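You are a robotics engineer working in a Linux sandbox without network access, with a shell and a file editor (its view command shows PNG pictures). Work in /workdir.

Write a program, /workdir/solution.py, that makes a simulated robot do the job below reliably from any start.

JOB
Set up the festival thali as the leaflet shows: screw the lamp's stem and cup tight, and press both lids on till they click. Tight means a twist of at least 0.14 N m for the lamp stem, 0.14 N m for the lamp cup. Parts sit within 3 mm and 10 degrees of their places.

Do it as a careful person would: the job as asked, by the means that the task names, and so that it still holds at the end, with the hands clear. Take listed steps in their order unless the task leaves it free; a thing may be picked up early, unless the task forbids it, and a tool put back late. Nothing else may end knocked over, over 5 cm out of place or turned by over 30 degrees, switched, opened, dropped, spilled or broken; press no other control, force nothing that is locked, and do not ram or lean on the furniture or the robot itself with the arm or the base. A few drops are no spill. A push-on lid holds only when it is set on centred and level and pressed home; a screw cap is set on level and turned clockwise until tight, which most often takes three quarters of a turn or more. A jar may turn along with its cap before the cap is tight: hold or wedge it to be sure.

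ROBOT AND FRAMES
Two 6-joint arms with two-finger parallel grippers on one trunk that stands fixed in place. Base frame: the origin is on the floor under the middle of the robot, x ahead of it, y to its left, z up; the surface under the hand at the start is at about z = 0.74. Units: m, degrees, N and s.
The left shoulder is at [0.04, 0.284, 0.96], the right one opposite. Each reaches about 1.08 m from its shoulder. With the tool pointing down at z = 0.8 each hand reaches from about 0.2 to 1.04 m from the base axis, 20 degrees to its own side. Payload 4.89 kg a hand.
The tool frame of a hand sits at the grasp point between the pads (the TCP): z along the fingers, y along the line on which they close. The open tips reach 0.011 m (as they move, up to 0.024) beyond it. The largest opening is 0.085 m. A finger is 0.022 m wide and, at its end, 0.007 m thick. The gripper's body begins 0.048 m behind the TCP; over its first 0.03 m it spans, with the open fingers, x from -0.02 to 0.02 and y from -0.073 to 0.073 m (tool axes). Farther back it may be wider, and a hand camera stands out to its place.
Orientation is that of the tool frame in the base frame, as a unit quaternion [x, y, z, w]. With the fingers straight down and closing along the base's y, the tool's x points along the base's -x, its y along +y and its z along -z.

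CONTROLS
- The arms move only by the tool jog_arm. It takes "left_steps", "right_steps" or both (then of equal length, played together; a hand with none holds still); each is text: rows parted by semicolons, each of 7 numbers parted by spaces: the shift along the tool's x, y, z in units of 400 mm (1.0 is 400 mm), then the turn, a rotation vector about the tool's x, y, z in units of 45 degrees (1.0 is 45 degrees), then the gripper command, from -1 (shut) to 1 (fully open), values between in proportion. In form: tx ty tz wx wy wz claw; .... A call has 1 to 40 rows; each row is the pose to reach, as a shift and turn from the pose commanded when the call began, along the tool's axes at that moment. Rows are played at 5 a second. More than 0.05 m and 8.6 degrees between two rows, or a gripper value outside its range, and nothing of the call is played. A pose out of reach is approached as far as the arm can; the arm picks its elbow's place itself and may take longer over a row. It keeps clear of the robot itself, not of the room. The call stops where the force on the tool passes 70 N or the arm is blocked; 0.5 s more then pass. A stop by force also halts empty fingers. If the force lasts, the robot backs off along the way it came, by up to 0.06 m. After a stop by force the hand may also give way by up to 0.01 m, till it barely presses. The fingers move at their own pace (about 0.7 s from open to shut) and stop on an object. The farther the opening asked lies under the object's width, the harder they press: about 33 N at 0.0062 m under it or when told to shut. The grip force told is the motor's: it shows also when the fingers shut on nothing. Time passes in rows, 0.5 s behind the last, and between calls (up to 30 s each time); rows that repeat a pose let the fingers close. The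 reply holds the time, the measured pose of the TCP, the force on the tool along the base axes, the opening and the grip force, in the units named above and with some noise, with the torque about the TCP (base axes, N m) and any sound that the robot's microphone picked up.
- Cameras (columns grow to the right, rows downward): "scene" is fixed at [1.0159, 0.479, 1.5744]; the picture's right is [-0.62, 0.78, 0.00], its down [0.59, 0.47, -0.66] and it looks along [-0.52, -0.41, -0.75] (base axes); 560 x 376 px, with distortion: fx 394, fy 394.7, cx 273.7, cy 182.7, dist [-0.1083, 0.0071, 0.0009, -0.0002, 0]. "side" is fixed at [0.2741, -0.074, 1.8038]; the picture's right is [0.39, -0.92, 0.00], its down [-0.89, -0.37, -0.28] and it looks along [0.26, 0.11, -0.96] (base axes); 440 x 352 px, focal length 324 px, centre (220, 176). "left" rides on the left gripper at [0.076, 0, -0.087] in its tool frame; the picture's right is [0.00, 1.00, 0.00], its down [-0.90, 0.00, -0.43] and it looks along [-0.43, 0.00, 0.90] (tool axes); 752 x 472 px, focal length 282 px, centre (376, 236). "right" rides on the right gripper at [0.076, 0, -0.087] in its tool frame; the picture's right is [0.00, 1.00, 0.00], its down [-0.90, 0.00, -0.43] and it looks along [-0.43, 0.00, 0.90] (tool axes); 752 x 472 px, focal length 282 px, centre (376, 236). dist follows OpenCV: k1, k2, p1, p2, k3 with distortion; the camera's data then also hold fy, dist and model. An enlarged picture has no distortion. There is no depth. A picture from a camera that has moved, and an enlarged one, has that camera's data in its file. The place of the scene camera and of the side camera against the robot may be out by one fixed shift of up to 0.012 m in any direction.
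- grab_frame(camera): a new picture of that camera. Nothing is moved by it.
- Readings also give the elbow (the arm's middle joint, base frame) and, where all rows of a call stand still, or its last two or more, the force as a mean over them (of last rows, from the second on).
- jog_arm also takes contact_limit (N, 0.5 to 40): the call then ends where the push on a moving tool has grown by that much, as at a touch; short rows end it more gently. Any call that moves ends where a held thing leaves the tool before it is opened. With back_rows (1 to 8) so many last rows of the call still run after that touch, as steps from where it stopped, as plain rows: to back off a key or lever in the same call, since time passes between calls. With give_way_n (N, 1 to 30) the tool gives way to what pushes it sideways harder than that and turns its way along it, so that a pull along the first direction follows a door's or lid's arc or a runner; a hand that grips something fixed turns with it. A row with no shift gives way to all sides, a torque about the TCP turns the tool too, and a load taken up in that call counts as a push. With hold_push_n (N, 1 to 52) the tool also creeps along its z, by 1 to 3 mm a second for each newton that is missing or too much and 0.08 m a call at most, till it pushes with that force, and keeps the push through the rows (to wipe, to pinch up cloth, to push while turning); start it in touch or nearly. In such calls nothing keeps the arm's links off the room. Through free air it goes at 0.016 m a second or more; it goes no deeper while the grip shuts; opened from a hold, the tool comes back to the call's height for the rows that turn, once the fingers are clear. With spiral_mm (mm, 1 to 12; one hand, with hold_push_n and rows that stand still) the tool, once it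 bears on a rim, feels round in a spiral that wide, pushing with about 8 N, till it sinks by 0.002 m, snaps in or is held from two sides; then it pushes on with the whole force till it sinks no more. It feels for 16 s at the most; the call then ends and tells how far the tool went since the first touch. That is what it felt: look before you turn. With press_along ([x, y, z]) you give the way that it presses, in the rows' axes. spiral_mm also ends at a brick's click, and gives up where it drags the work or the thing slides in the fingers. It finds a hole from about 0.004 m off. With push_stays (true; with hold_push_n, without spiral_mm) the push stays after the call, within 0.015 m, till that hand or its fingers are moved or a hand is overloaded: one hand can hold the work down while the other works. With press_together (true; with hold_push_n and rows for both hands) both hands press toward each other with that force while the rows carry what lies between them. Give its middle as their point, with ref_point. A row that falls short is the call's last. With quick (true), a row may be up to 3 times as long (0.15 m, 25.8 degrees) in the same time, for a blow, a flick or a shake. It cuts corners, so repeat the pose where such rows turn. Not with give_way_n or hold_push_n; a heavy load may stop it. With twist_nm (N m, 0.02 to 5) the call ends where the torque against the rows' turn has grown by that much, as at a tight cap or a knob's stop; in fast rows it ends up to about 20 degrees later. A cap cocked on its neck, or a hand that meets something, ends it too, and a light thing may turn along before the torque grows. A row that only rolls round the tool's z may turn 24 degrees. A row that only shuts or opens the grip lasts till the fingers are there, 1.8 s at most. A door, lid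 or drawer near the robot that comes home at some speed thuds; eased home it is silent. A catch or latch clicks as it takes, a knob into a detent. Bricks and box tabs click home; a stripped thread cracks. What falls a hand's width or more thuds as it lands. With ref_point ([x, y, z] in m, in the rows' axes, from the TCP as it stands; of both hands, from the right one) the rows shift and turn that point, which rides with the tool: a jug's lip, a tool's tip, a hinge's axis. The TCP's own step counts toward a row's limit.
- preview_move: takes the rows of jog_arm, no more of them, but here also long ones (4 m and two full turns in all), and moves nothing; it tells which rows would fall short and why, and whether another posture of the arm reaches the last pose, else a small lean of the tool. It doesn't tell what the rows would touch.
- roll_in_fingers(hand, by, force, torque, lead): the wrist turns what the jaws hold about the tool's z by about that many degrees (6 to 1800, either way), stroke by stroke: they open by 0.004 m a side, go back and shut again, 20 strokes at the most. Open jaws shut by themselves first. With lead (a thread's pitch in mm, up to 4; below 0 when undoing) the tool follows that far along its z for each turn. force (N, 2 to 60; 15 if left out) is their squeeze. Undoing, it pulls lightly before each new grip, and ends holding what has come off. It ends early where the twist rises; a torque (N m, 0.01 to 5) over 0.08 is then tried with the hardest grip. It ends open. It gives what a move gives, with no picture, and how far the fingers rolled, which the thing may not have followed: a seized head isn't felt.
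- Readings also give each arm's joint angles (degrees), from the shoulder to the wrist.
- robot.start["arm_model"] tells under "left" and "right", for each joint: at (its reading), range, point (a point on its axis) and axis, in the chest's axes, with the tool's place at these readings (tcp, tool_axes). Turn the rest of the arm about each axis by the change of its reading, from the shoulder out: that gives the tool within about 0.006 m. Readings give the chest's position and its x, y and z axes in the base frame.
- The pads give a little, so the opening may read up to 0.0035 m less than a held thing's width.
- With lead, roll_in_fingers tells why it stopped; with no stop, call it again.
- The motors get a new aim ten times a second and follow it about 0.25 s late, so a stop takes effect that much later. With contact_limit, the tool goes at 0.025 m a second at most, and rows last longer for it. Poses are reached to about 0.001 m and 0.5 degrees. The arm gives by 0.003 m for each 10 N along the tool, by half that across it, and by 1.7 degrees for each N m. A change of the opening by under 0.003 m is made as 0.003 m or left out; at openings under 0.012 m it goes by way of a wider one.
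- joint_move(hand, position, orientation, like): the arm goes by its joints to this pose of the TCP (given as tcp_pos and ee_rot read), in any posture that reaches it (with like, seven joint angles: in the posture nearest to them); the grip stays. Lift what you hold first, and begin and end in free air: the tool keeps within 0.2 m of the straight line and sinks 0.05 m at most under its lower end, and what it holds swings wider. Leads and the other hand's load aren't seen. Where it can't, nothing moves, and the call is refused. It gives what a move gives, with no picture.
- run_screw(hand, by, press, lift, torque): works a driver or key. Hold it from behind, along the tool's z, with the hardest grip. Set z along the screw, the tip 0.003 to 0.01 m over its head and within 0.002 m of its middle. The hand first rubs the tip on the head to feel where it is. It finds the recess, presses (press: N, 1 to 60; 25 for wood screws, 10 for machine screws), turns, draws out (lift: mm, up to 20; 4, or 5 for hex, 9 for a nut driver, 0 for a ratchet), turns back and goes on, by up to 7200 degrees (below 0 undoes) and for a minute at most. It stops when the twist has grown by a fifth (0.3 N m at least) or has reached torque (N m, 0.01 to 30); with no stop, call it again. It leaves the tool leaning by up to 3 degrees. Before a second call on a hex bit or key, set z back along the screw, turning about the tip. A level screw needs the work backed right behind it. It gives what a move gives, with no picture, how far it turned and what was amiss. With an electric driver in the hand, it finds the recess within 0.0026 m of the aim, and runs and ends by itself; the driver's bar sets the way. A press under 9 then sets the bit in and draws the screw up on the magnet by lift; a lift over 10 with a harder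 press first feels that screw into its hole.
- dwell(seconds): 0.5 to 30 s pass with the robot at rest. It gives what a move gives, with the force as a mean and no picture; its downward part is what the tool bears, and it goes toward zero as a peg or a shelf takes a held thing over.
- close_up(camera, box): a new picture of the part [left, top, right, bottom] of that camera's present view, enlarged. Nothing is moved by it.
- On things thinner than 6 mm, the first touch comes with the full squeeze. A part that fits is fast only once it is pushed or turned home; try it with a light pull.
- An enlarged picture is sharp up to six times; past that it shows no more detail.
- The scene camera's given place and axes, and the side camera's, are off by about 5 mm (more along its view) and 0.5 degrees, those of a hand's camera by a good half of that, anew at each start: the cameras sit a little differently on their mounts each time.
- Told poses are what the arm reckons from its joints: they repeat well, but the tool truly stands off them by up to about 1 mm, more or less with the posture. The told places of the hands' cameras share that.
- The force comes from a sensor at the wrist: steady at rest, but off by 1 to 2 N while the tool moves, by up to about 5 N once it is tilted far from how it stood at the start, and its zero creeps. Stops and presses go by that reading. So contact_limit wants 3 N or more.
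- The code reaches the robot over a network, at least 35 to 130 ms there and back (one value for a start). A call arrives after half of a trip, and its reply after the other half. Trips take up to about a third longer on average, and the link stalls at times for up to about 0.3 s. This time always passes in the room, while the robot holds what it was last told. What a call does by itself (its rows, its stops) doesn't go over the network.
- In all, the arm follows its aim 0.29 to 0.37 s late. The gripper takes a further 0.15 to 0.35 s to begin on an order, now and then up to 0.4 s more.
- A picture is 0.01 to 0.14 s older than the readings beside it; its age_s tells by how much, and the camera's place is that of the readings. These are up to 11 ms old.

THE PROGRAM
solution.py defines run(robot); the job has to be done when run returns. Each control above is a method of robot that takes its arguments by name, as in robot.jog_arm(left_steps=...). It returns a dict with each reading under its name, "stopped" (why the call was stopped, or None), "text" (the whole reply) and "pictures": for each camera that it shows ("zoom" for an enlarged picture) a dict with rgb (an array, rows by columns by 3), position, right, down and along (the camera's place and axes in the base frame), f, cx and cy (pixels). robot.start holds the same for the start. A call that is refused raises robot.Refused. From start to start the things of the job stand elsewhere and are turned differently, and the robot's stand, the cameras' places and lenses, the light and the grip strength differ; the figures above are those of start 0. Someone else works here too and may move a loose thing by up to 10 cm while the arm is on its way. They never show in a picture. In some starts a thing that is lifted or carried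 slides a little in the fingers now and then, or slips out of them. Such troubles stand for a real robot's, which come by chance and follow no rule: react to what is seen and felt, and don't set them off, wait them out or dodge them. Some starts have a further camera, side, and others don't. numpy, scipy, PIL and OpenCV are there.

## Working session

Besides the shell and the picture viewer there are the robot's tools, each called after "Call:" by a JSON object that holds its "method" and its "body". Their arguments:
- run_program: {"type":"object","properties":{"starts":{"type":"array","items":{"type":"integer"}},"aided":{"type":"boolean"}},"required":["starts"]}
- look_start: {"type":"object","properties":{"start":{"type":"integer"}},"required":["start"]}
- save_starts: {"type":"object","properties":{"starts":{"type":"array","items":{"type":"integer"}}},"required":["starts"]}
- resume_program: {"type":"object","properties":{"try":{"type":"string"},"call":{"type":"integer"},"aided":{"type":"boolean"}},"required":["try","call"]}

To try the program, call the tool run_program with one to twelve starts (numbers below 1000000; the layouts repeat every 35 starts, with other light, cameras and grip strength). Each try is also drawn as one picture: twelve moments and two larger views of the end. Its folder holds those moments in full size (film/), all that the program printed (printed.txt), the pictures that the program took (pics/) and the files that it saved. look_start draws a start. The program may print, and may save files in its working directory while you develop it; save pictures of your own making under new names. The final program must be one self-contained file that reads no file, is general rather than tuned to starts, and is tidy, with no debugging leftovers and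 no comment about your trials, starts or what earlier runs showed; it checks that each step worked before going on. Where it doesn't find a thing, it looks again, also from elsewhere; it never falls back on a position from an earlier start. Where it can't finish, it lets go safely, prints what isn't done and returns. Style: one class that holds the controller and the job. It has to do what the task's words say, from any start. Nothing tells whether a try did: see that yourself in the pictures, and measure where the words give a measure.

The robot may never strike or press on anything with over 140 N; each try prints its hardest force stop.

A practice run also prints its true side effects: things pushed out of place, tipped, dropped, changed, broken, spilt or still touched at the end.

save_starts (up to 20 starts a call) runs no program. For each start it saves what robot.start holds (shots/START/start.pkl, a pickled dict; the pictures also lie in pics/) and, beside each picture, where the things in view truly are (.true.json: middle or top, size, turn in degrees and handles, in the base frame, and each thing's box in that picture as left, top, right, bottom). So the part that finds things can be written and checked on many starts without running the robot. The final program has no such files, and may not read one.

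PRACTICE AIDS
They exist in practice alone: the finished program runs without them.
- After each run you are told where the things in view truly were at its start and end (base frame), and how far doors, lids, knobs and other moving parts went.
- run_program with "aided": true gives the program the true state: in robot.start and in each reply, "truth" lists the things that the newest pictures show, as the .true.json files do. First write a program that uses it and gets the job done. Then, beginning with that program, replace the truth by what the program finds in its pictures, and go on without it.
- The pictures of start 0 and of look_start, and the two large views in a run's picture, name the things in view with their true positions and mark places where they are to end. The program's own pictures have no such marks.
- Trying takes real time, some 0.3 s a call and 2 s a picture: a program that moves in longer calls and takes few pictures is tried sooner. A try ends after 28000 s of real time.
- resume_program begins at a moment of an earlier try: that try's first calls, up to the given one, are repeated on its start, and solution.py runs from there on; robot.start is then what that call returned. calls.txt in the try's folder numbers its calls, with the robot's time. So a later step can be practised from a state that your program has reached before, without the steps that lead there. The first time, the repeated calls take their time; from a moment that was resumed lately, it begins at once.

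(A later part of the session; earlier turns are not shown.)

```bash
cd /workdir && sed -n 1,400p src/f_class.py
```

```text
def rough_relief(ground, clouds, middle, margin):
    """A function that gives the height of ground and things under points, with a margin round the
    things. Beyond the work area round the middle it rises like a wall."""
    cell, corner, size = 0.002, middle[:2] - (0.9, 0.76), np.array([700, 760])

    def cells(points):
        return tuple(np.clip((points[:, :2] - corner) / cell, 0, size - 1).astype(int).T)

    def widened(heights, by):
        return cv2.dilate(heights, cv2.getStructuringElement(cv2.MORPH_ELLIPSE, (2 * round(by / cell) + 1,) * 2))

    grid = corner + (np.indices(size).reshape(2, -1).T + 0.5) * cell
    things = np.pad(np.zeros(size - 2, np.float32), 1, constant_values=9)
    for cloud in clouds:
        np.maximum.at(things, cells(cloud), cloud[:, 2])
    level = np.float32(ground(grid)).reshape(size)
    heights = np.maximum(widened(level, margin / 2) + margin / 2, widened(things, margin) + margin)
    return lambda points: heights[cells(points)]


# ------------------------------------------------------------------------------ the controller

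TABLE_HEIGHT, CEILING = 0.74, 1.3
OVERVIEWS = [(0.58, 0.05, 1.14), (0.48, 0.15, 1.16), (0.66, -0.05, 1.16)]
# Views of the plate that calibrate a hand's camera: yaw from the arm's direction, elevation, distance.
CALIBRATION = [(-70, 56, 0.3), (0, 74, 0.3), (70, 56, 0.3), (75, 68, 0.18), (-75, 68, 0.18)]
# Shifts of a hand's lookout, ahead and outward, for when a part is not found.
LOOKOUTS = [(0, 0), (0.13, 0.1), (-0.1, -0.08), (0.1, -0.12), (-0.08, 0.14)]
FAST, CARRY, SLOW, CREEP = 0.04, 0.025, 0.004, 0.001
PLATE_SUPPORT, ATTEMPTS = 0.3, 8


class Thali:
    """The controller and the job. One hand works at a time while the other waits at its lookout."""

    def __init__(self, robot):
        self.robot, self.readings = robot, robot.start
        self.troubles = (RuntimeError, robot.Refused)
        self.arms = {hand: arm_of(robot.start, hand) for hand in SIDES}
        self.hand = "left"
        self.plate = self.board = self.easel = None
        self.plate_lost = False
        self.loose = {}  # Poses of the parts that stand about.
        self.seated = {}  # Poses, in the plate's frame, of the parts that were seen to be home.
        self.fixed = set()  # Parts that were felt to be tight or heard to click.
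        self.load = None  # What the working hand holds.
        self.sounds = ""
        self.doubt = 0.0  # How much chance goes into choices, so that a new attempt differs.
        self.random = np.random.default_rng(0)

    # ---------------------------------------------------------------------------------- the job

    def run(self):
        try:
            self.prepare()
            for _ in range(3):
                for name in JOB:
                    if name not in self.seated:
                        self.persist(self.install, name)
                self.persist(self.audit)
                if len(self.seated) == len(JOB):
                    break
        except self.troubles as trouble:
            print(f"Giving up: {trouble}")
        self.withdraw()
        undone = [name for name in JOB if name not in self.seated]
        print(f"Not done: {', '.join(undone)}." if undone else "The thali is set up.")

    def persist(self, step, *arguments):
        """Does a step, and after a trouble lets go safely and tries anew."""
        for attempt in range(ATTEMPTS):
            self.doubt = 0.25 * attempt
            try:
                if self.plate_lost:
                    self.find_plate()
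                return step(*arguments)
            except self.troubles as trouble:
                print(f"{' '.join((step.__name__, *arguments))}: {trouble}")
                self.let_go_safely()
        raise RuntimeError(f"{ATTEMPTS} attempts failed")

    def prepare(self):
        """Calibrates both cameras and finds the plate, the board, the leaflet's easel and the parts."""
        for self.hand in SIDES:
            self.glide(at_least(self.tool(), 1.15))
        self.glide(pose_of((0.5, -0.37, 1.15), DOWN))
        views = []
        for self.hand in SIDES:
            self.persist(self.calibrate)
            self.travel(self.lookout())
            views.append(self.look())
        self.find_furniture(views)
        for hand in SIDES:
            self.persist(self.survey, hand)

    def install(self, name):
        """Brings a part home, wherever and however it lies."""
        if name in self.loose and self.is_home(name, self.loose[name]) and JOB[name].fixing in ("screw", "press"):
            self.inspect(name)
            self.pick(name, mounting_grips(name))
        else:
            self.fixed.discard(name)
            self.locate(name)
            self.take_upright(name)
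            self.seat()
        if JOB[name].fixing == "screw":
            self.screw()
        elif JOB[name].fixing == "press":
            self.press()
        self.let_go()
        self.confirm(name)

    def take_upright(self, name):
        """Takes a part along its axis with a hand that reaches its place. A part that lies, or that
        this hand cannot get at, is first stood elsewhere."""
        for _ in range(5):
            mounter = self.mounter(name)
            if reaches(self.arms[mounter], self.loose[name][:3, 3]):
                self.use(mounter)
            self.inspect(name)
            upright = self.pick(name, mounting_grips(name))
            if upright and self.hand == mounter:
                return
            if not upright and not self.pick(name, shifting_grips(name)):
                raise RuntimeError("no grip is clear")
            self.set_aside()
        raise RuntimeError("it does not stay upright")

    def confirm(self, name):
        """Looks whether a part is home. If it is not, it counts as loose again."""
        shape, home = shape_of(name), self.home(name)
        self.seated.pop(name, None)
        self.loose[name] = home
        views = self.two_views(apply(home, shape.middle), 0.095)
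        self.sight_plate(views)
        home, blockers = self.home(name), self.blockers(home[:3, 3], name)
        seen = follow(views, shape, [home], 0.006, blockers)
        if not seen.sure:
            seen = recognise(views, shape, apply(home, shape.middle), lambda points: points[:, 2] * 0 + home[2, 3],
                             0.02, blockers)
        del self.loose[name]
        if not seen.sure:
            raise RuntimeError("it is not seen at its place")
        if not self.is_home(name, seen.pose) or JOB[name].fixing in ("screw", "press") and name not in self.fixed:
            self.loose[name] = seen.pose
            raise RuntimeError("it is not home")
        self.seated[name] = inverse(self.plate) @ seen.pose

    def audit(self):
        """Looks over the whole plate, and closely at any part that does not show where it was left."""
        views = self.two_views(self.plate[:3, 3] + 0.03 * UP, 0.125, 0.27)
        self.sight_plate(views)
        for name in reversed(JOB):
            if name in self.seated:
                shape, pose = shape_of(name), self.plate @ self.seated[name]
                seen = follow(views, shape, [pose], 0.002, self.blockers(pose[:3, 3], name))
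                if not (seen.sure and self.is_home(name, seen.pose)):
                    self.confirm(name)

    def let_go_safely(self):
        """Sets down what the hand holds, frees the fingers and rises."""
        for way in (self.set_aside, self.put_down_here):
            try:
                if self.load:
                    way()
            except self.troubles as trouble:
                print(f"setting down: {trouble}")
        try:
            self.let_go()
        except self.troubles as trouble:
            print(f"letting go: {trouble}")

    def withdraw(self):
        try:
            self.travel(self.lookout())
        except self.troubles as trouble:
            print(f"withdrawing: {trouble}")

    # -------------------------------------------------------------------------- what is known

    def home(self, name, yaw=LEAF_BEARING):
        job = JOB[name]
        return self.plate @ pose_of(SEAT_CIRCLE * heading(job.place) + job.foot * MM * UP, turn(UP, yaw))

    def is_home(self, name, pose):
        miss = inverse(self.home(name)) @ pose
        askew = abs(nearest_zero(bearing(miss[:3, 0]), 72)) if shape_of(name).leaves else 0
        return length(miss[:2, 3]) < 0.0024 and abs(miss[2, 3]) < 0.0024 and max(tilt_of(miss), askew) < 7

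    def things(self, *without):
        """The names and poses of the known parts."""
        poses = {**self.loose, **{name: self.plate @ pose for name, pose in self.seated.items()}}
        return {name: pose for name, pose in poses.items() if name not in without}

    def blockers(self, point, *without, within=0.12):
        return [(shape_of(name), pose) for name, pose in self.things(*without).items()
                if length((pose[:3, 3] - point)[:2]) < within]

    def ground(self, points):
        """The height of table, board or plate under points."""
        on_board = (abs((points[:, :2] - self.board[:2, 3]) @ self.board[:2, :2]) < BOARD_SIZE[:2] / 2).all(axis=1)
        out = np.linalg.norm(points[:, :2] - self.plate[:2, 3], axis=1)
        dish = np.interp(out, (0.124, 0.136), (PLATE_FLOOR, PLATE_RIM))
        top = self.plate[2, 3] - PLATE_FLOOR
        return top + np.where(out < PLATE_RADIUS, dish, np.where(on_board, 0, -BOARD_SIZE[2]))

    def relief(self, margin, *without):
        clouds = [apply(pose, shape_of(name).cloud) for name, pose in self.things(*without).items()]
        if self.easel is not None:
            clouds.append(apply(self.easel, easel_cloud()))
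        return rough_relief(self.ground, clouds, self.board[:3, 3], margin)

    def lookout(self, ahead=0, outward=0):
        middle = self.board[:3, 3]
        return pose_of((middle[0] - 0.05 + ahead, middle[1] + SIDES[self.hand] * (0.38 + outward), 1.17), DOWN)

    def hand_for(self, point):
        return "left" if point[1] > self.board[1, 3] else "right"

    def mounter(self, name):
        """The hand that is to mount a part: the working one, unless only the other reaches its place."""
        place = self.home(name)[:3, 3]
        return min(SIDES, key=lambda hand: (not reaches(self.arms[hand], place), hand != self.hand))

    def use(self, hand):
        if hand != self.hand:
            self.travel(self.lookout())
            self.hand = hand

    def chance(self, count=None):
        return self.doubt * self.random.random(count)

    # ----------------------------------------------------------------------------------- looking

    def look(self, point=None, radius=None):
        """A view from the working hand: the whole picture, or a close-up of a ball round a point."""
        arm = self.arm
        if point is None:
            picture = self.robot.grab_frame(camera=self.hand)["pictures"][self.hand]
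        else:
            whole = SimpleNamespace(camera=self.tool() @ arm.mount @ arm.fault, f=arm.f, centre=arm.size / 2)
            pixels = np.clip(project(whole, point + radius * BALL), 0, arm.size)
            box = [int(value) for value in (*pixels.min(axis=0), *pixels.max(axis=0))]
            picture = self.robot.close_up(camera=self.hand, box=box)["pictures"]["zoom"]
        rgb = np.float32(picture["rgb"])
        return SimpleNamespace(rgb=rgb, f=picture["f"], centre=np.array([picture["cx"], picture["cy"]]) - 0.5,
                               inside=np.pad(np.ones_like(rgb[6:, 6:, 0]), 3), paints=None,
                               camera=camera_of(picture) @ arm.fault, board_colour=arm.board_colour,
                               tool=self.tool(), opening=self.read("gripper_width"))

    def two_views(self, point, radius, distance=0.2):
        """Close-ups of a point from two sides."""
        relief, hand, options = self.relief(0.015), hand_points(FULL_OPENING), []
        for yaw, elevation, far in product(range(-150, 151, 25), (65, 52, 40), (0, 0.05, 0.1)):
            tool = view_pose(self.arm.mount, point, yaw, elevation, distance + far)
            if overlap(self.arm, relief, tool, hand) < 0:
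                cost = (posture(self.arm, tool).twist / 120) ** 2 + (65 - elevation) / 30 + 10 * far
                options.append((cost + self.chance(), tool, unit(point - (tool @ self.arm.mount)[:3, 3])))
        pairs = [(a[0] + b[0] + max(0, 34 - angle_between(a[2], b[2])) / 5, a[1], b[1])
                 for a, b in combinations(sorted(options, key=lambda option: option[0])[:30], 2)]
        if not pairs:
            raise RuntimeError("there is no clear place to look from")
        views, start = [], self.tool()
        for tool in sorted(min(pairs, key=lambda pair: pair[0])[1:], key=lambda pose: length(pose - start)):
            self.arm.opening = FULL_OPENING
            self.travel(tool)
            views.append(self.look(point, radius))
        return views[::-1]

    def find_plate(self):
        """Searches the table for the plate, from high above."""
        for place in OVERVIEWS:
            if self.plate is None:
                self.glide(pose_of(place, DOWN))
            else:
                self.travel(pose_of(place, DOWN))
            middle = reddest_disc(self.look(), TABLE_HEIGHT + BOARD_SIZE[2] + PLATE_FLOOR)
            view = self.look(middle, 0.16)
            yaw = 0 if self.plate is None else bearing(self.plate[:3, 0])
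            plate, support = fit_plate([view], pose_of(middle, turn(UP, yaw)), np.arange(-30, 30, 1.5), 0.02, ANY_WAY)
            if support > PLATE_SUPPORT:
                plate = stud_toward_gap(view, plate) if self.plate is None else plate
                self.plate = pose_of(plate[:3, 3], turn(UP, bearing(plate[:3, 0])))
                self.plate_lost = False
                return
        raise RuntimeError("the plate is not found")

    def sight_plate(self, views):
        """Brings the plate's pose up to date."""
        blockers = self.blockers(self.plate[:3, 3], within=0.2)
        if self.load:
            blockers.append((shape_of(self.load.name), self.tool() @ self.load.pose))
        plate, support = fit_plate(views, self.plate, np.arange(-9, 9.1, 1.5), 0.018, blockers=blockers)
        self.plate_lost = support < PLATE_SUPPORT
        if self.plate_lost:
            raise RuntimeError("the plate is not where it was")
        self.plate = plate

    def calibrate(self):
        """Finds how the working hand's camera truly sits, from views of the plate."""
        self.arm.fault = np.eye(4)
        if self.plate is None or self.doubt:
            self.find_plate()
            self.board = pose_of(self.plate[:3, 3] - PLATE_FLOOR * UP)
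        views, plates = [], []
        for yaw, elevation, distance in CALIBRATION:
            yaw += bearing(self.plate[:3, 3] - self.arm.base)
            self.travel(view_pose(self.arm.mount, self.plate[:3, 3], yaw, elevation, distance, above=12))
            view = self.look(self.plate[:3, 3], 0.14)
            plate, support = fit_plate([view], self.plate, (-1.5, 0, 1.5), 0.016, ANY_WAY)
            if support > PLATE_SUPPORT:
                views.append(view)
                plates.append(plate)
        if len(views) < 4:
            raise RuntimeError("the plate is not seen clearly")
        self.arm.fault, self.plate, disagreement = solve_mount(views, plates)
        if disagreement > 0.003:
            raise RuntimeError("the views of the plate disagree")

    def find_furniture(self, views):
        """Finds board and easel, and the board's colour for each camera, in the views from the lookouts."""
        for view in views:
            view.rgb = cv2.GaussianBlur(view.rgb, (0, 0), 0.6)
            with_edges(view, 0.0018)
        guess = pose_of(self.plate[:3, 3] - PLATE_FLOOR * UP)
        self.board = fit_outline(views, board_outline(), guess, 0.05, range(-5, 6))[0]
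        self.easel = fit_outline(views, easel_outline(), shifted(guess, (0.32, 0, -BOARD_SIZE[2])), 0.11,
                                 range(-24, 25, 2))[0]
        for (hand, side), view in zip(SIDES.items(), views):
            spots = np.array(list(product(np.linspace(-0.14, 0.14, 15), side * np.linspace(0.15, 0.38, 12), [0])))
            colours = sample(view.rgb, project(view, apply(self.board, spots)))
            self.arms[hand].board_colour = np.median(colours, axis=0)

    def survey(self, hand, shift=(0, 0)):
        """Looks over a hand's side: forgets the parts that are gone and names what stands out."""
        self.use(hand)
        self.arm.opening = FULL_OPENING
        self.travel(self.lookout(*shift))
        view = self.look()
        for name, pose in list(self.loose.items()):
            paint, area = paint_support([view], shape_of(name), pose, self.blockers(pose[:3, 3], name))
            if self.hand_for(pose[:3, 3]) == hand and area > 1e-4 and paint < 0.1:
                del self.loose[name]
        covers = [apply(self.plate, PLATE_RADIUS * heading(np.arange(0, 360, 5)) + 0.006 * UP),
                  apply(self.easel, easel_cloud()[::7])]
        covers += [apply(pose, shape_of(name).cloud) for name, pose in self.things().items()]
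        spots = np.array([ray_to_level(view, pixel, self.board[2, 3] + 0.012)
                          for pixel in stand_outs(view, covers)]).reshape(-1, 3)
        ahead, outward = ((spots - self.board[:3, 3])[:, :2] * (1, SIDES[hand])).T
        near = (ahead > -0.3) & (ahead < 0.44) & (outward > -0.03) & (outward < 0.66)
        self.identify(spots[near & in_sight(view, spots)][:16] if len(spots) else [], 0.014)

    def identify(self, spots, reach):
        """Tries the missing parts at these spots and keeps the best sightings."""
        missing, sightings = [name for name in JOB if name not in self.things()], []
        for spot in spots if missing else ():
            view = self.look(spot, 0.05 + reach)
            for name in missing:
                if paint_share(view, shape_of(name), spot) > 0.12:
                    sighting = recognise([view], shape_of(name), spot, self.ground, reach, self.blockers(spot))
                    sightings += [(name, sighting)] * bool(sighting.sure)
        for name, sighting in sorted(sightings, key=lambda pair: -pair[1].evidence):
            middle = apply(sighting.pose, shape_of(name).middle)
            if name not in self.loose and all(length(apply(pose, shape_of(other).middle) - middle) > 0.026
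                                              for other, pose in self.things().items()):
                self.loose[name] = sighting.pose

    def search_plate(self, name):
        """Looks for a part that may have fallen on the plate."""
        middle = self.plate[:3, 3] + 0.015 * UP
        view = self.two_views(middle, 0.15, 0.3)[0]
        spots = [middle + (x, y, 0) for x, y in product(np.linspace(-0.12, 0.12, 9), repeat=2) if np.hypot(x, y) < 0.135]
        spots.sort(key=lambda spot: -paint_share(view, shape_of(name), spot))
        for first in range(0, 24, 4):
            self.identify(spots[first:first + 4], 0.018)

    def locate(self, name):
        """Finds a part and makes the hand on its side the working one."""
        first = self.hand_for(self.loose[name][:3, 3]) if name in self.loose else self.hand
        for number, (shift, hand) in enumerate(product(LOOKOUTS, sorted(SIDES, key=lambda hand: hand != first))):
            self.survey(hand, shift)
            if name not in self.loose and number in (1, 5):
                self.search_plate(name)
            if name in self.loose:
                return self.use(self.hand_for(self.loose[name][:3, 3]))
        raise RuntimeError("it is not found")

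    def inspect(self, name):
        """Measures a loose part closely."""
        shape = shape_of(name)
        middle = apply(self.loose[name], shape.middle)
        views = self.two_views(middle, 0.062)
        seen = recognise(views, shape, middle, self.ground, 0.016, self.blockers(middle, name))
        if not seen.sure:
            seen = follow(views, shape, [self.loose[name]], 0.004, self.blockers(middle, name))
        if not seen.sure:
            del self.loose[name]
            raise RuntimeError("it is not where it was")
```

```bash
cd /workdir && sed -n 400,800p src/f_class.py
```

```text
            raise RuntimeError("it is not where it was")
        self.loose[name] = seen.pose

    def sight_load(self, view):
        """Measures how the part sits in the fingers. One camera judges range poorly, so the first
        measure, whose range is known, corrects the later ones."""
        load, shape = self.load, shape_of(self.load.name)
        pose = view.tool @ load.pose
        guesses = [turned(pose, turn(view.tool[:3, 1], angle), view.tool[:3, 3] + 0.012 * view.tool[:3, 2])
                   for angle in (0, -7, 7, -14, 14, -22, 22, -30, 30)]
        seen = follow([view], shape, guesses, 0.008)
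        if not seen.sure:
            raise RuntimeError("it is not seen clearly in the fingers")
        middle = apply(seen.pose, shape.middle)
        sight = unit(middle - view.camera[:3, 3])
        if load.bias is None:
            load.bias = np.clip((apply(pose, shape.middle) - middle) @ sight, -0.002, 0.002)
        load.pose = inverse(view.tool) @ shifted(seen.pose, load.bias * sight)

    def look_at_load(self):
        self.sight_load(self.look(apply(self.tool() @ self.load.pose, shape_of(self.load.name).middle), 0.05))

    # ---------------------------------------------------------------------------------- handling

    def plan_grip(self, name, grips):
        """The best of these grips that is clear: the grip, its tool pose and the opening to come in with."""
        shape, pose = shape_of(name), self.loose[name]
        if not shape.leaves:
            pose = pose_of(pose[:3, 3], turn(UP, bearing(pose[:3, 2])) @ turn((0, 1, 0), tilt_of(pose)))
        options, turns = [], pose @ spins(shape)
        for grip in grips:
            tools = turns @ grip.tool
            leans, slopes = np.degrees(np.arccos(np.clip(-tools[:, 2, 2], -1, 1))), abs(tools[:, 2, 1])
            costs = grip.cost + (leans / 50) ** 2 + 2 * slopes + (tools[:, 0, 0] + 1) / 5 + self.chance(len(tools))
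            options += [(costs[k], grip, tools[k]) for k in np.flatnonzero(leans < MOST_LEAN)]
        tight, wide = self.relief(0.003, name, *carriers(name, self.seated)), self.relief(0.003, name)
        roomy, best = self.relief(0.01, name), (np.inf, None)
        for cost, grip, tool in sorted(options, key=lambda option: option[0])[:4000]:
            if cost > best[0]:
                break
            for spare, penalty in ((0.018, 0), (0.009, 0.6)):
                opening = min(grip.width + spare, FULL_OPENING)
                hand = hand_points(grip.width, opening)
                way = [shifted(tool, -back * tool[:3, 2]) for back in (0, 0.02, 0.045, 0.07)]
                if all(overlap(self.arm, tight, step, hand) < 0 for step in way):
                    cramped = overlap(self.arm, roomy, shifted(tool, 0.005 * UP), hand) > 0
                    best = min(best, (cost + penalty + 0.8 * cramped, (grip, tool, opening)), key=lambda pair: pair[0])
                    break
        return best[1]

    def pick(self, name, grips):
        """Closes the fingers on a loose part. Tells whether any of the grips was clear."""
        plan = self.plan_grip(name, grips)
        if plan is None:
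            return False
        grip, tool, opening = plan
        shape, pose, relief = shape_of(name), self.loose[name], self.relief(0.008)
        for back in np.arange(0.02, 0.1, 0.01):
            before = shifted(tool, -back * tool[:3, 2])
            if overlap(self.arm, relief, before, hand_points(opening)) < 0:
                break
        self.arm.opening = opening
        self.travel(before)
        self.glide(before, exact=True)
        middle = apply(pose, shape.middle)
        seen = follow([self.look(middle, 0.055)], shape, [pose], 0.003, self.blockers(middle, name))
        if not seen.sure or length(apply(seen.pose, shape.middle) - middle) > 0.004:
            raise RuntimeError("it has moved")
        if self.move(way_between(self.arm, self.tool(), tool, SLOW), contact_limit=5):
            raise RuntimeError("the fingers met something")
        self.glide(tool, exact=True)
        self.close(name, grip.width)
        self.sounds = ""
        self.load = SimpleNamespace(name=name, pose=inverse(self.tool()) @ self.loose.pop(name), bias=None, grip=grip,
                                    width=self.read("gripper_width"), force=self.read("finger_force"))
        self.look_at_load()
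        return True

    def close(self, name, width):
        """Closes the jaws on a part, softly where it calls for that, and checks that it is there."""
        squeeze = JOB[name].squeeze * MM
        for _ in range(4):
            if squeeze < 0.005:
                self.grip(width - squeeze + 0.006)
            self.grip(width - squeeze)
            if squeeze > 0.005 or self.read("finger_force") > 2:
                break
            squeeze += 0.0006
        if abs(self.read("gripper_width") - width) > 0.004 or self.read("finger_force") < 1.5:
            raise RuntimeError("the jaws do not feel it")

    def let_go(self):
        """Opens the jaws and draws the hand back."""
        load, self.load = self.load, None
        if self.read("finger_force") > 1:
            spare = 0.003 if load and JOB[load.name].fixing == "ease" else 0.009
            self.grip(max(self.arm.opening + 0.004, self.read("gripper_width") + spare))
        if load:
            self.loose[load.name] = self.tool() @ load.pose
        tool = self.tool()
        if tool[2, 3] < TABLE_HEIGHT + 0.17:
            self.glide(shifted(tool, -0.015 * tool[:3, 2]), SLOW)
            self.glide(shifted(tool, -0.05 * tool[:3, 2]), CARRY)

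    def carried_points(self):
        points = hand_points(self.read("gripper_width"), self.arm.opening if not self.load else self.load.width)
        if self.load:
            points = np.vstack([points, apply(self.load.pose, shape_of(self.load.name).cloud)])
        return points

    def plan_release(self, targets, *without):
        """Of these poses for the held part, each with a cost, the best that leaves the hand room."""
        tight, roomy = self.relief(0.003, *without), self.relief(0.01, *without)
        hand, to_tool = hand_points(self.load.width, self.load.width + 0.009), inverse(self.load.pose)
        best = (np.inf, None)
        for cost, target in sorted(targets, key=lambda pair: pair[0]):
            if cost > best[0]:
                break
            tool = target @ to_tool
            way = [shifted(tool, -back * tool[:3, 2]) for back in (0, 0.025, 0.05)] + [shifted(tool, 0.05 * UP)]
            if all(overlap(self.arm, tight, step, hand) < 0 for step in way):
                cost += (posture(self.arm, tool).twist / 150) ** 2 + self.chance()
                cost += overlap(self.arm, roomy, shifted(tool, 0.005 * UP), hand) > 0
                best = min(best, (cost, target), key=lambda pair: pair[0])
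        if best[1] is None:
            raise RuntimeError("there is no room for the hand")
        return best[1]

    def attitude_to_rest(self):
        """The held part's attitude for setting down, turned as the hand needs it."""
        grip, held = self.load.grip, self.load.pose[:3, :3]
        planned = inverse(grip.tool)[:3, :3]
        twin = swing(planned[:, 2], held[:, 2]) @ planned
        return (np.eye(3) if grip.rest is None else grip.rest) @ twin.T @ held

    def set_aside(self):
        """Sets the held part down on a free, flat spot that the hand which is to mount it reaches."""
        shape, start, mounter = shape_of(self.load.name), self.tool(), self.arms[self.mounter(self.load.name)]
        attitude = self.attitude_to_rest()
        others = [apply(pose, shape_of(name).cloud)[:, :2] for name, pose in self.things().items()]
        others = np.vstack(others + [apply(self.plate, PLATE_RADIUS * heading(np.arange(0, 360, 3)))[:, :2]])
        grid = product(np.linspace(-0.12, 0.12, 13), SIDES[self.hand] * np.linspace(0.06, 0.36, 16), [0])
        spots = apply(self.board, np.array(list(grid)))
        rooms = cdist(spots[:, :2], others).min(axis=1) - shape.radius
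        targets = []
        for spot, room in zip(spots, rooms):
            if room > 0.012 and length((spot - self.plate[:3, 3])[:2]) > PLATE_RADIUS and reaches(mounter, spot):
                cost = 30 * max(0, 0.05 - room) + 2 * length((spot - start[:3, 3])[:2])
                pose = pose_of(spot - attitude @ shape.middle, attitude)
                pose = shifted(pose, -gap(shape, pose, self.ground) * UP)
                targets += [(cost, turned(pose, turn(UP, yaw), spot)) for yaw in range(0, 360, 30)]
        target = self.plan_release(targets)
        self.travel(shifted(target, 0.015 * UP) @ inverse(self.load.pose))
        try:
            self.look_at_load()
        except RuntimeError as trouble:
            print(f"setting down by feel: {trouble}")
        pose = self.tool() @ self.load.pose
        lean = swing(pose[:3, 2], target[:3, 2])
        if angle_between(pose[:3, 2], target[:3, 2]) < 20:
            self.glide(turned(self.tool(), lean, pose[:3, 3]), SLOW)
        self.put_down_here()

    def put_down_here(self):
        """Lowers the held part till it touches, and lets go."""
        height = gap(shape_of(self.load.name), self.tool() @ self.load.pose, self.ground)
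        start = self.tool()
        if height < 0.012 or not self.feel(shifted(start, (0.008 - height) * UP), SLOW):
            self.feel(shifted(start, -(height + 0.003) * UP), CREEP)
        self.let_go()

    def seat(self):
        """Carries the held part to its place and lowers it till it sits."""
        load, job, shape = self.load, JOB[self.load.name], shape_of(self.load.name)
        stack = carriers(load.name, self.seated)
        mouth = max([RING_HEIGHT, *((self.seated[name][2, 3] + shape_of(name).height) for name in stack)])
        hover = max(mouth - job.foot * MM, 0.009) + 0.01
        homes = self.home(load.name) @ spins(shape)
        if job.on and shape_of(job.on).leaves:
            across = bearing(inverse(load.pose)[:3, 1])
            leaf = bearing(self.seated[job.on][:3, 0])
            homes = [self.home(load.name, leaf + yaw - across) for yaw in range(0, 360, 36)]
        target = self.plan_release([(0, shifted(home, job.short * MM * UP)) for home in homes], *stack)
        yaw = bearing((inverse(self.plate) @ target)[:3, 0])

        def goal(above):
            home = self.home(load.name, yaw)
            if job.on:
                home[:2, 3] = (self.plate @ self.seated[job.on])[:2, 3]
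            return shifted(home, (job.short * MM + above) * UP) @ inverse(load.pose)

        self.travel(goal(hover))
        for _ in range(3):
            self.look_at_load()
            self.sight_plate([self.look()])
            self.check_grip()
            self.glide(goal(hover - 0.004), SLOW, exact=True)
            if self.lower(goal(0)):
                return
            self.glide(goal(hover), SLOW)
        raise RuntimeError("it does not go in")

    def check_grip(self):
        """A part that has slid far in the fingers has to be taken anew."""
        tips = apply(inverse(self.load.pose), (0, 0, tip_reach(self.load.width)))
        deeper = JOB[self.load.name].tips * MM - tips[2]
        if deeper > 0.002 or angle_between(self.load.pose[:3, 2], -UP) > 8 or length(tips[:2]) > 0.007:
            raise RuntimeError("it has slid in the fingers")

    def lower(self, goal):
        """Lowers the held part by feel. Tells whether it came down as far as the goal."""
        if JOB[self.load.name].fixing == "ease":
            self.feel(goal, CREEP, limit=3)
        else:
            self.feel(shifted(goal, -0.003 * UP), CREEP)
            if self.tool()[2, 3] - goal[2, 3] > 0.002:
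                self.jog([np.zeros(6)] * 3, hold_push_n=8, spiral_mm=3)
        return self.tool()[2, 3] - goal[2, 3] < 0.002

    def press(self):
        """Presses the held lid on, harder and harder, till it clicks."""
        for force in (12, 20, 28, 36, 44, 52):
            if "snap" in self.sounds or "click" in self.sounds:
                break
            self.jog([np.zeros(6)] * 8, hold_push_n=force)
        if "snap" in self.sounds or "click" in self.sounds:
            self.fixed.add(self.load.name)
        self.jog([np.zeros(6)] * 8, hold_push_n=2)

    def screw(self):
        """Turns the held part clockwise, stroke by stroke, till it is tight."""
        load, self.load = self.load, None
        foot = self.loose[load.name] = self.tool() @ load.pose
        place = foot[:3, 3] + (JOB[load.name].tips * MM + tip_reach(load.grip.width)) * UP
        for _ in range(8):
            self.grip(load.width + 0.014)
            start = pose_of(place, DOWN)
            start = start @ pose_of(axes=turn(UP, -MOST_TWIST - posture(self.arm, start).twist))
            self.roll(-MOST_TWIST - self.twist(), 23)
            self.glide(start, exact=True)
            zero = self.torque()
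            self.close(load.name, load.grip.width)
            tight = self.stroke(zero)
            place[2] -= THREAD_PITCH * (self.twist() + MOST_TWIST) / 360
            if tight:
                self.fixed.add(load.name)
                return
        raise RuntimeError("it does not come tight")

    def stroke(self, zero):
        """One stroke of the wrist, and where the twist rises, small steps. Tells whether the part is tight."""
        while self.twist() < MOST_TWIST - 20:
            if not self.roll(MOST_TWIST - self.twist(), 12, THREAD_PITCH, twist_nm=0.1):
                break
            for step in range(14):
                torque = self.torque() - zero
                if torque > TIGHT:
                    return True
                if torque < 0.04 or self.twist() > MOST_TWIST:
                    break
                bearing_down = {"hold_push_n": 20} if step > 7 else {}
                self.roll(np.clip(80 * (TIGHT + 0.03 - torque), 2, 8), 8, **bearing_down)
            else:
                raise RuntimeError("it turns on without coming tight")
        return False

    # ------------------------------------------------------------------------------------ moving

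    @property
    def arm(self):
        return self.arms[self.hand]

    def read(self, name):
        return self.readings[f"{self.hand}_{name}"]

    def tool(self):
        return tool_of(self.readings, self.hand)

    def twist(self):
        return posture(self.arm, self.tool()).twist

    def torque(self):
        """The mean torque against a clockwise turn."""
        torques = []
        for _ in range(3):
            self.readings = self.robot.dwell(seconds=0.5)
            torques.append(self.read("ft_torque")[2])
        return float(np.mean(torques))

    def jog(self, rows, **options):
        """Plays rows of shifts and turns along the tool's axes. Tells why they were stopped, if they were."""
        claw = 2 * np.clip(self.arm.opening / FULL_OPENING, 0, 1) - 1
        steps = "; ".join(" ".join(f"{value:.5f}" for value in (*row[:3] / 0.4, *row[3:] / 45, claw)) for row in rows)
        self.readings = self.robot.jog_arm(**{f"{self.hand}_steps": steps}, **options)
        self.sounds += self.readings["text"].partition("heard")[2]
        load = self.load
        if load and (self.read("gripper_width") < load.width - 0.005 or self.read("finger_force") < 0.3 * load.force):
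            self.load = None
            raise RuntimeError("it slipped out of the fingers")
        return self.readings["stopped"]

    def grip(self, opening):
        self.arm.opening = opening
        self.jog([np.zeros(6)] * 3)

    def roll(self, degrees, pace, pitch=0.0, **options):
        """Turns the tool about its own axis, following a thread of this pitch."""
        angles = np.linspace(0, degrees, int(abs(degrees) / pace) + 2)[1:]
        rows = [np.array([0, 0, pitch * angle / 360, 0, 0, angle]) for angle in [*angles, degrees]]
        return self.jog(rows, **options)

    def move(self, poses, **options):
        """Takes the tool through poses, one row each."""
        for first in range(0, len(poses), 22):
            steps = inverse(self.tool()) @ np.array(poses[first:first + 22])
            rows = np.hstack([steps[:, :3, 3], Rotation.from_matrix(steps[:, :3, :3]).as_rotvec(degrees=True)])
            stopped = self.jog([*rows, rows[-1]], **options)
            if stopped:
                return stopped
        return None

    def feel(self, goal, pace, limit=4):
        """Goes straight toward the goal till it touches something. Tells whether it did."""
        return bool(self.move(way_between(self.arm, self.tool(), goal, pace), contact_limit=limit))

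    def follow_way(self, poses):
        stopped = self.move(poses)
        miss = inverse(poses[-1]) @ self.tool()
        if stopped or length(miss[:3, 3]) > 0.008 or tilt_of(miss) > 4:
            raise RuntimeError(stopped or "the arm fell short")

    def glide(self, goal, pace=FAST, exact=False):
        """Goes straight to the goal."""
        if not exact or length((goal - self.tool())[:3, 3]) > 0.0003 or length(goal - self.tool()) > 0.005:
            self.follow_way(way_between(self.arm, self.tool(), goal, pace))
        for _ in range(2 * exact):
            if length((goal - self.tool())[:3, 3]) > 0.0003:
                self.follow_way([goal])

    def travel(self, goal):
        """Goes to the goal over everything in the way, and no higher than that takes."""
        start, points = self.tool(), self.carried_points()
        relief, pace = (self.relief(0.014), CARRY) if self.load else (self.relief(0.018), FAST)
        vias = [None]
        if length((goal - start)[:2, 3]) > 0.1:
            grid = product((-0.12, -0.04, 0.04, 0.12), np.linspace(-0.36, 0.36, 9), [0])
            vias += [np.append(spot[:2], (start[2, 3] + goal[2, 3]) / 2) for spot in apply(self.board, list(grid))]
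        best = (np.inf, None, None)
        for via in vias:
            poses = [start, *way_between(self.arm, start, goal, 0.015, via)]
            toll = 0.2 * np.linalg.norm(np.diff([pose[:3, 3] for pose in poses], axis=0), axis=1).sum()
            level = min(start[2, 3], goal[2, 3])
            needs = (pose[2, 3] + overlap(self.arm, relief, pose, points) for pose in poses)
            for number, need in enumerate(needs):
                level = max(level, need if need < CEILING or number > 2 else start[2, 3] + 0.03)
                if level + toll > best[0]:
                    break
            best = min(best, (level + toll + 0.005 * (via is not None), level, via), key=lambda option: option[0])
        _, level, via = best
        if level is None or level > CEILING:
            raise RuntimeError("there is no clear way")
        corners = [start, at_least(start, level), at_least(goal, level), goal]
        via = None if via is None else np.append(via[:2], (corners[1][2, 3] + corners[2][2, 3]) / 2)
        legs = [way_between(self.arm, a, b, pace, through)
                for a, b, through in zip(corners, corners[1:], (None, via, None)) if length(a - b) > 1e-4]
        if legs:
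            self.follow_way([pose for leg in legs for pose in (*leg, leg[-1])][:-1])


def carriers(name, seated):
    """The seated parts under a part's place."""
    below = JOB[name].on
    return [below, *carriers(below, seated)] if below in seated else []


def run(robot):
    Thali(robot).run()
```

```bash
cd /workdir && sed -n 1,135p runs/015_start56/log.txt | cut -c1-230; ls runs/015_start56
```

```text
   3    4    0 calibrate left
   3    4    0 find_plate left
   6    6    0     plate [681.1 120.4 758.4] yaw 0.13 tilt 0.10 s0.77
   8   11    1     plate [687.2 124.2 756.8] yaw 0.18 tilt 0.21 s0.70
  10   15    1     plate [682.8 122.3 757.7] yaw 0.14 tilt 0.04 s0.76
  12   18    1     plate [681.7 117.2 756.3] yaw 0.14 tilt 0.25 s0.82
  14   20    2     plate [682.7 117.8 757.3] yaw 0.15 tilt 0.22 s0.81
  17   27    2     plate [687.1 123.4 757.2] yaw 0.16 tilt 0.22 s0.73
  17   27    2     mount [-0.6  0.7  4.6] [-0.17, -0.07, 0.02] [685.7 119.8 754.1] 0.00056 [0.685, 0.12, 0.757]
  19   31    2 calibrate right
  21   35    2     plate [686.2 119.9 757.8] yaw -0.05 tilt 0.19 s0.49
  23   39    2     plate [687.  121.4 757.1] yaw -0.12 tilt 0.26 s0.56
  25   42    3     plate [685.8 121.2 757.1] yaw -0.10 tilt 0.16 s0.68
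  27   44    3     plate [685.  121.5 756.6] yaw -0.07 tilt 0.16 s0.64
  30   51    3     plate [686.4 119.8 756.8] yaw -0.03 tilt 0.16 s0.52
  30   51    3     mount [-0.5 -1.9  1.5] [0.14, 0.2, -0.2] [685.6 120.4 754.3] 0.00067 [0.685, 0.12, 0.757]
  32   55    3     outline [675.7 119.9 749.3] -0.0 s0.74 [([0.675, 0.12, 0.744], -90.0), ([1.018, 0.069, 0.873], -108.0)]
  32   55    4     outline [1021.8   70.8  740.3] -17.3 s0.64 [([0.675, 0.12, 0.744], -90.0), ([1.018, 0.069, 0.873], -108.0)]
  32   55    4 survey right left
  36   58    5     rec stem v16 e0.64 p0.55 ev0.59 sure 6 [716.5 591.3 768.8] tilt 156 err [130.5 197.3   4.8] true tilt 99
  36   58    5     rec cup v16 e0.79 p0.56 ev1.34 sure 4 [718.8 600.8 749.9] tilt 0 err [ 0.8 -0.2 -0.1] true tilt 0
  36   58    5     rec bowl v16 e0.47 p-0.11 ev-0.03 UNSURE 6 [714.5 597.4 760. ] tilt 161 err [-35.5 105.4  -0. ] true tilt 0
  36   58    6     rec rice pot v16 e0.65 p0.16 ev0.47 sure 6 [715.5 599.5 761.9] tilt 151 err [-77.5 289.5  -3.1] true tilt 0
  36   58    6     rec powder pot v16 e0.64 p0.21 ev0.47 sure 6 [716.7 599.7 761.4] tilt 154 err [ 43.7 829.7  -3.6] true tilt 0
  36   58    6     rec laddoo v16 e0.57 p1.24 ev0.63 sure 6 [718.2 600.6 758.1] tilt 146 err [134.2 949.6   0.1] true tilt 0
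  36   58    7     rec rice lid v16 e0.53 p0.13 ev0.23 UNSURE 6 [716.3 602.4 754.4] tilt 162 err [ 65.3 746.4  -7.6] true tilt 0
  36   58    7     rec powder lid v16 e0.53 p0.13 ev0.23 UNSURE 6 [716.3 602.4 754.4] tilt 162 err [-108.7  133.4   -7.6] true tilt 0
  36   58    7     rec bell v16 e0.64 p0.66 ev0.62 sure 6 [720.6 592.6 773. ] tilt 147 err [-27.4 712.6 -14. ] true tilt 0
  36   58    7     rec tea light v16 e0.67 p1.14 ev0.99 sure 4 [718.9 600.8 748.1] tilt 0 err [198.9 674.8  -8.9] true tilt 0
  37   58    8     rec stem v17 e0.73 p1.71 ev1.52 sure 6 [587.9 394.3 764.1] tilt 99 err [1.9 0.3 0.1] true tilt 99
  37   58    8     rec cup v17 e0.37 p1.22 ev0.24 UNSURE 6 [585.5 396.9 773.5] tilt 94 err [-132.5 -204.1   23.5] true tilt 0
  37   58    8     rec rice pot v17 e0.30 p-1.28 ev-0.83 UNSURE 6 [593.3 407.4 773.1] tilt 69 err [-199.7   97.4    8.1] true tilt 0
  37   58    9     rec powder pot v17 e0.29 p-1.27 ev-0.81 UNSURE 6 [595.  409.7 770.4] tilt 100 err [-78.  639.7   5.4] true tilt 0
  37   58    9     rec laddoo v17 e0.33 p-0.45 ev-0.23 UNSURE 4 [593.8 410.5 767.2] tilt 0 err [  9.8 759.5   9.2] true tilt 0
  37   58    9     rec rice lid v17 e0.39 p-1.12 ev-0.40 UNSURE 6 [594.4 409.6 772.4] tilt 69 err [-56.6 553.6  10.4] true tilt 0
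  37   58    9     rec powder lid v17 e0.39 p-1.20 ev-0.42 UNSURE 6 [594.4 409.6 772.4] tilt 69 err [-230.6  -59.4   10.4] true tilt 0
  37   58   10     rec bell v17 e0.17 p0.85 ev-0.13 UNSURE 4 [596.1 407.  787.2] tilt 0 err [-151.9  527.     0.2] true tilt 0
  38   58   10     rec bowl v18 e0.88 p1.75 ev2.57 sure 4 [751.  492.3 760.9] tilt 0 err [1.  0.3 0.9] true tilt 0
  38   58   10     rec rice pot v18 e0.33 p-0.28 ev-0.47 UNSURE 6 [746.3 497.4 773.6] tilt 38 err [-46.7 187.4   8.6] true tilt 0
  38   58   11     rec laddoo v18 e0.42 p1.68 ev0.48 UNSURE 6 [744.5 496.5 767.1] tilt 160 err [160.5 845.5   9.1] true tilt 0
  38   58   11     rec tea light v18 e0.37 p1.80 ev0.57 UNSURE 6 [745.7 498.4 769.4] tilt 124 err [225.7 572.4  12.4] true tilt 0
  39   58   11     rec powder pot v19 e0.45 p0.71 ev0.33 UNSURE 6 [812.5 471.7 767.9] tilt 169 err [139.5 701.7   2.9] true tilt 0
  39   58   12     rec powder lid v19 e0.84 p1.57 ev1.60 sure 4 [826.  469.3 762.3] tilt 0 err [1.  0.3 0.3] true tilt 0
  39   58   12     rec urn v19 e0.24 p-1.82 ev-1.92 UNSURE 6 [798.5 477.1 781.9] tilt 166 err [ 51.5 741.1   3.9] true tilt 0
  40   58   13     rec stem v20 e0.74 p1.70 ev1.52 sure 6 [588.  394.3 764. ] tilt 99 err [2.  0.3 0. ] true tilt 99
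  40   58   13     rec cup v20 e0.33 p1.46 ev0.18 UNSURE 6 [589.1 394.8 773.4] tilt 93 err [-128.9 -206.2   23.4] true tilt 0
  40   58   13     rec rice pot v20 e0.36 p-1.29 ev-0.69 UNSURE 6 [595.6 399.3 769.7] tilt 94 err [-197.4   89.3    4.7] true tilt 0
  40   58   13     rec powder pot v20 e0.36 p-1.31 ev-0.69 UNSURE 6 [595.6 399.3 769.7] tilt 94 err [-77.4 629.3   4.7] true tilt 0
  40   58   14     rec laddoo v20 e0.20 p-0.35 ev-0.42 UNSURE 4 [588.9 387.1 767.3] tilt 0 err [  4.9 736.1   9.3] true tilt 0
  40   58   14     rec rice lid v20 e0.41 p-1.13 ev-0.41 UNSURE 6 [593.4 407.9 772.9] tilt 59 err [-57.6 551.9  10.9] true tilt 0
  40   58   14     rec powder lid v20 e0.41 p-1.22 ev-0.44 UNSURE 6 [593.4 407.9 772.9] tilt 59 err [-231.6  -61.1   10.9] true tilt 0
  40   58   15     rec bell v20 e0.28 p0.93 ev0.10 UNSURE 6 [582.6 389.4 783.3] tilt 65 err [-165.4  509.4   -3.7] true tilt 0
  42   58   15     rec bowl v22 e0.31 p-0.78 ev-0.80 UNSURE 6 [792.  312.1 771.2] tilt 154 err [  42.  -179.9   11.2] true tilt 0
  42   58   15     rec rice pot v22 e0.68 p1.51 ev1.46 sure 4 [794.1 310.6 765.6] tilt 0 err [1.1 0.6 0.6] true tilt 0
  42   58   16     rec laddoo v22 e0.47 p0.17 ev0.09 UNSURE 6 [795.1 309.6 767.2] tilt 168 err [211.1 658.6   9.2] true tilt 0
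  42   58   16     rec rice lid v22 e0.43 p0.28 ev0.06 UNSURE 6 [800.1 306.2 762.8] tilt 145 err [149.1 450.2   0.8] true tilt 0
  42   58   16     rec tea light v22 e0.38 p0.13 ev-0.09 UNSURE 6 [796.4 306.6 769.1] tilt 81 err [276.4 380.6  12.1] true tilt 0
  42   58   17     rec crown v22 e0.28 p-0.73 ev-0.80 UNSURE 6 [792.9 312.9 778.9] tilt 156 err [ 92.9 -63.1   7.9] true tilt 0
  43   58   19     rec crown v23 e0.75 p1.81 ev1.95 sure 4 [703.9 374.6 771. ] tilt 0 err [ 3.9 -1.4 -0. ] true tilt 0
  44   58   19     rec bowl v24 e0.32 p1.81 ev0.51 UNSURE 6 [1037.5  719.5  769.9] tilt 113 err [287.5 227.5   9.9] true tilt 0
  44   58   20     rec rice pot v24 e0.05 p-0.19 ev-0.96 UNSURE 6 [1056.9  733.4  763. ] tilt 77 err [263.9 423.4  -2. ] true tilt 0
  44   58   20     rec laddoo v24 e0.09 p1.81 ev-0.06 UNSURE 6 [1058.1  731.3  758.1] tilt 136 err [ 474.1 1080.3    0.1] true tilt 0
  44   58   20     rec tea light v24 e0.35 p1.81 ev0.18 UNSURE 6 [1052.4  719.8  760.7] tilt 113 err [532.4 793.8   3.7] true tilt 0
  45   58   20     rec bowl v25 e0.47 p1.79 ev0.86 sure 6 [848.8 736.3 769.6] tilt 119 err [ 98.8 244.3   9.6] true tilt 0
  45   58   21     rec rice pot v25 e0.17 p-0.16 ev-0.73 UNSURE 6 [863.3 730.7 764.3] tilt 68 err [ 70.3 420.7  -0.7] true tilt 0
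  45   58   21     rec laddoo v25 e0.19 p1.70 ev0.02 UNSURE 6 [875.4 732.3 757.9] tilt 102 err [ 291.4 1081.3   -0.1] true tilt 0
  45   58   21     rec tea light v25 e0.54 p1.77 ev0.48 sure 6 [850.5 730.7 760.7] tilt 118 err [330.5 804.7   3.7] true tilt 0
  51   58   22 survey left right
  55   79   23     rec powder pot v33 e0.31 p-1.12 ev-0.85 UNSURE 6 [ 581.5 -355.2  762.4] tilt 140 err [ -91.5 -125.2   -2.6] true tilt 0
  55   79   23     rec laddoo v33 e0.71 p1.55 ev1.05 sure 4 [ 585.6 -349.   758.2] tilt 0 err [ 1.6 -0.   0.2] true tilt 0
  55   79   23     rec rice lid v33 e0.25 p-0.87 ev-0.65 UNSURE 4 [ 587.4 -349.1  753.2] tilt 0 err [ -63.6 -205.1   -8.8] true tilt 0
  55   79   23     rec bell v33 e0.24 p0.07 ev-0.28 UNSURE 4 [ 588.5 -353.1  778.1] tilt 0 err [-159.5 -233.1   -8.9] true tilt 0
  56   79   24     rec laddoo v34 e0.49 p1.78 ev0.66 sure 6 [522.2 -75.  767.1] tilt 158 err [-61.8 274.    9.1] true tilt 0
  57   79   24     rec urn v35 e0.66 p1.75 ev2.15 sure 4 [ 748.1 -263.1  778.4] tilt 0 err [1.1 0.9 0.4] true tilt 0
  57   79   25     rec coconut v35 e0.51 p-0.98 ev-0.08 UNSURE 4 [ 763.2 -266.3  775.7] tilt 0 err [ -61.8 -132.3    0.7] true tilt 0
  59   79   25     rec rice lid v37 e0.74 p1.54 ev1.37 sure 4 [ 651.9 -143.5  762.4] tilt 0 err [0.9 0.5 0.4] true tilt 0
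  60   79   25     rec powder pot v38 e0.78 p1.62 ev1.73 sure 4 [ 674.1 -229.3  765.7] tilt 0 err [1.1 0.7 0.7] true tilt 0
  60   79   26     rec urn v38 e0.28 p-1.36 ev-1.44 UNSURE 4 [ 665.8 -231.7  777.8] tilt 0 err [-81.2  32.3  -0.2] true tilt 0
  63   79   26     rec powder pot v41 e0.25 p-1.33 ev-0.96 UNSURE 6 [ 743.4 -123.7  771.3] tilt 111 err [ 70.4 106.3   6.3] true tilt 0
  63   79   27     rec laddoo v41 e0.48 p-0.40 ev-0.07 UNSURE 6 [ 740.  -124.4  771.6] tilt 39 err [156.  224.6  13.6] true tilt 0
  63   79   27     rec rice lid v41 e0.37 p-1.30 ev-0.60 UNSURE 4 [ 749.3 -119.   762.2] tilt 0 err [98.3 25.   0.2] true tilt 0
  63   79   27     rec bell v41 e0.79 p1.79 ev1.66 sure 4 [ 749.1 -119.1  787. ] tilt 0 err [ 1.1  0.9 -0. ] true tilt 0
  64   79   28     rec laddoo v42 e0.17 p1.67 ev0.01 UNSURE 6 [ 462.1 -407.9  758.1] tilt 151 err [-121.9  -58.9    0.1] true tilt 0
  67   79   28     rec laddoo v45 e0.11 p1.80 ev-0.07 UNSURE 6 [ 462.5 -435.8  758.2] tilt 163 err [-121.5  -86.8    0.2] true tilt 0
  69   79   28     rec laddoo v47 e0.15 p1.52 ev-0.06 UNSURE 6 [ 434.8 -407.   758.1] tilt 154 err [-149.2  -58.     0.1] true tilt 0
  70   79   28 install right stem
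  70   79   28 survey right left (0, 0)
  86   89   29 inspect left stem
  90   98   30     rec stem v64 e0.68 p1.44 ev1.13 sure 6 [587.4 394.3 763.8] tilt 99 err [ 1.4  0.3 -0.2] true tilt 99
  90   98   30   grip None
  90   98   31   grip lean 39 slope 0.00 w 27.7 open 46 twist -66 phi 60 rest 0
  93  104   32     fol stem v65 e0.78 p1.81 ev1.64 sure 3 [587.4 395.6 763. ] tilt 99 err [ 1.4  1.6 -1. ] true tilt 99
  94  104   32     jog {'contact_limit': 5} [585.5 391.8 776.2] F [1.6, 0.5, -0.5] w 0.0464 0.1 |  | 
  98  111   32   closed 0.0275 30.3 for 27.7
  99  111   32     fol stem v66 e0.66 p1.81 ev1.05 sure 6 [588.1 394.8 763.3] tilt 99 err [ 1.1  0.8 -0.7] true tilt 99
  99  111   32   held [-20.7  -0.2  27.4] lean 59.7 bias -0.9
  99  111   32 set_aside left
 102  118   32     fol stem v67 e0.54 p1.81 ev0.82 sure 3 [575.7 399.4 793.8] tilt 0 err [-0.3 -0.6 -0.2] true tilt 0
 102  118   32   held [-20.5  -0.3  27.4] lean 59.7 bias -0.9
 103  120   32 put_down_here left
 104  120   32     jog {'contact_limit': 4} [587.2 406.2 789.3] F [-1.9, -1.4, -2.1] w 0.0275 30.1 |  | 
 105  121   32     jog {'contact_limit': 4} [587.  406.1 781. ] F [-1.5, -1.3, -0.5] w 0.0275 29.2 | stopped in row 12 (left hand): the force on the tool changed by as much as was asked; the  | stopped in row 12 (left hand): the f
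 108  128   32 inspect left stem
 112  137   33     rec stem v69 e0.65 p1.59 ev1.26 sure 4 [576.3 399.6 778.8] tilt 0 err [ 0.3 -0.4 -0.2] true tilt 0
 112  137   33   grip lean 0 slope 0.00 w 27.7 open 46 twist 13 phi 0 rest None
 117  143   33     fol stem v70 e0.77 p1.80 ev1.62 sure 3 [576.3 399.7 778. ] tilt 0 err [ 0.3 -0.3 -1. ] true tilt 0
 118  143   33     jog {'contact_limit': 5} [576.8 399.7 794.8] F [-0.1, 0.4, 0.4] w 0.0464 0.0 |  | 
 122  151   33   closed 0.0275 29.6 for 27.7
 123  151   33     fol stem v71 e0.74 p1.80 ev1.44 sure 6 [576.1 399.8 778.2] tilt 1 err [ 0.1 -0.2 -0.8] true tilt 0
 123  151   33   held [ 0.9  0.2 47.8] lean 0.4 bias -0.3
 123  151   33 seat left
 125  155   34     fol stem v72 e0.72 p1.16 ev1.13 sure 3 [599.  119.5 806.1] tilt 0 err [ 1.  -0.5 -0.9] true tilt 1
 125  155   34   held [ 0.7  0.1 48. ] lean 0.4 bias -0.3
 126  155   34     plate [685.2 120.1 753.8] yaw 0.09 tilt 0.00 s0.67
 130  159   34     jog {'contact_limit': 4} [600.1 119.6 805.2] F [-1.4, -1.2, -0.2] w 0.0275 30.4 | stopped in row 18 (left hand): the force on the tool changed by as much as was asked; the  | stopped in row 18 (left hand): the f
 130  163   34   lowered [-0.1 -0.  -1. ] True
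 130  163   34 screw left
 138  174   34   torque 0.020 twist -168
 139  176   34   closed 0.0281 29.5 for 27.7
 140  176   34     jog {'twist_nm': 0.1} [598.8 120.  803.3] F [-0.2, 0.0, 0.1] w 0.0275 30.0 |  | 
 148  196   34   torque 0.003 twist -168
 149  198   34   closed 0.0281 29.8 for 27.7
 150  198   34     jog {'twist_nm': 0.1} [599.  119.9 802.6] F [-0.4, 0.5, -0.2] w 0.0281 29.9 |  | 
 157  217   34   torque 0.023 twist -168
 158  219   34   closed 0.0275 30.5 for 27.7
 159  219   34     jog {'twist_nm': 0.1} [598.7 120.1 801.2] F [-0.3, 1.2, 0.0] w 0.0275 29.6 |  | 
 165  236   34   torque 0.003 twist -168
 166  238   34   closed 0.0275 29.0 for 27.7
 167  238   34     jog {'twist_nm': 0.1} [599.2 119.9 800.1] F [0.4, -0.1, 0.3] w 0.0275 29.5 |  | 
 175  258   34   torque 0.013 twist -168
 176  260   34   closed 0.0281 30.0 for 27.7
 177  260   34     jog {'twist_nm': 0.1} [599.  119.7 800. ] F [-0.8, -0.1, 0.0] w 0.0281 30.3 | stopped in row 9 (left hand): the torque grew by the amount asked; the commanded pose is n | stopped in row 9 (left hand): the torque
 180  266   34   torque -0.143 twist -87
 181  266   34     jog {'twist_nm': 0.1} [599.  119.7 800. ] F [0.3, 0.3, -0.1] w 0.0281 29.5 | stopped in row 2 (left hand): the torque grew by the amount asked; the commanded pose is n | stopped in row 2 (left hand): the torque 
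 184  270   34   torque -0.140 twist -86
calls.txt
film
film.png
log.txt
pics
printed.txt
solution.py
states.pkl
views.pkl
```

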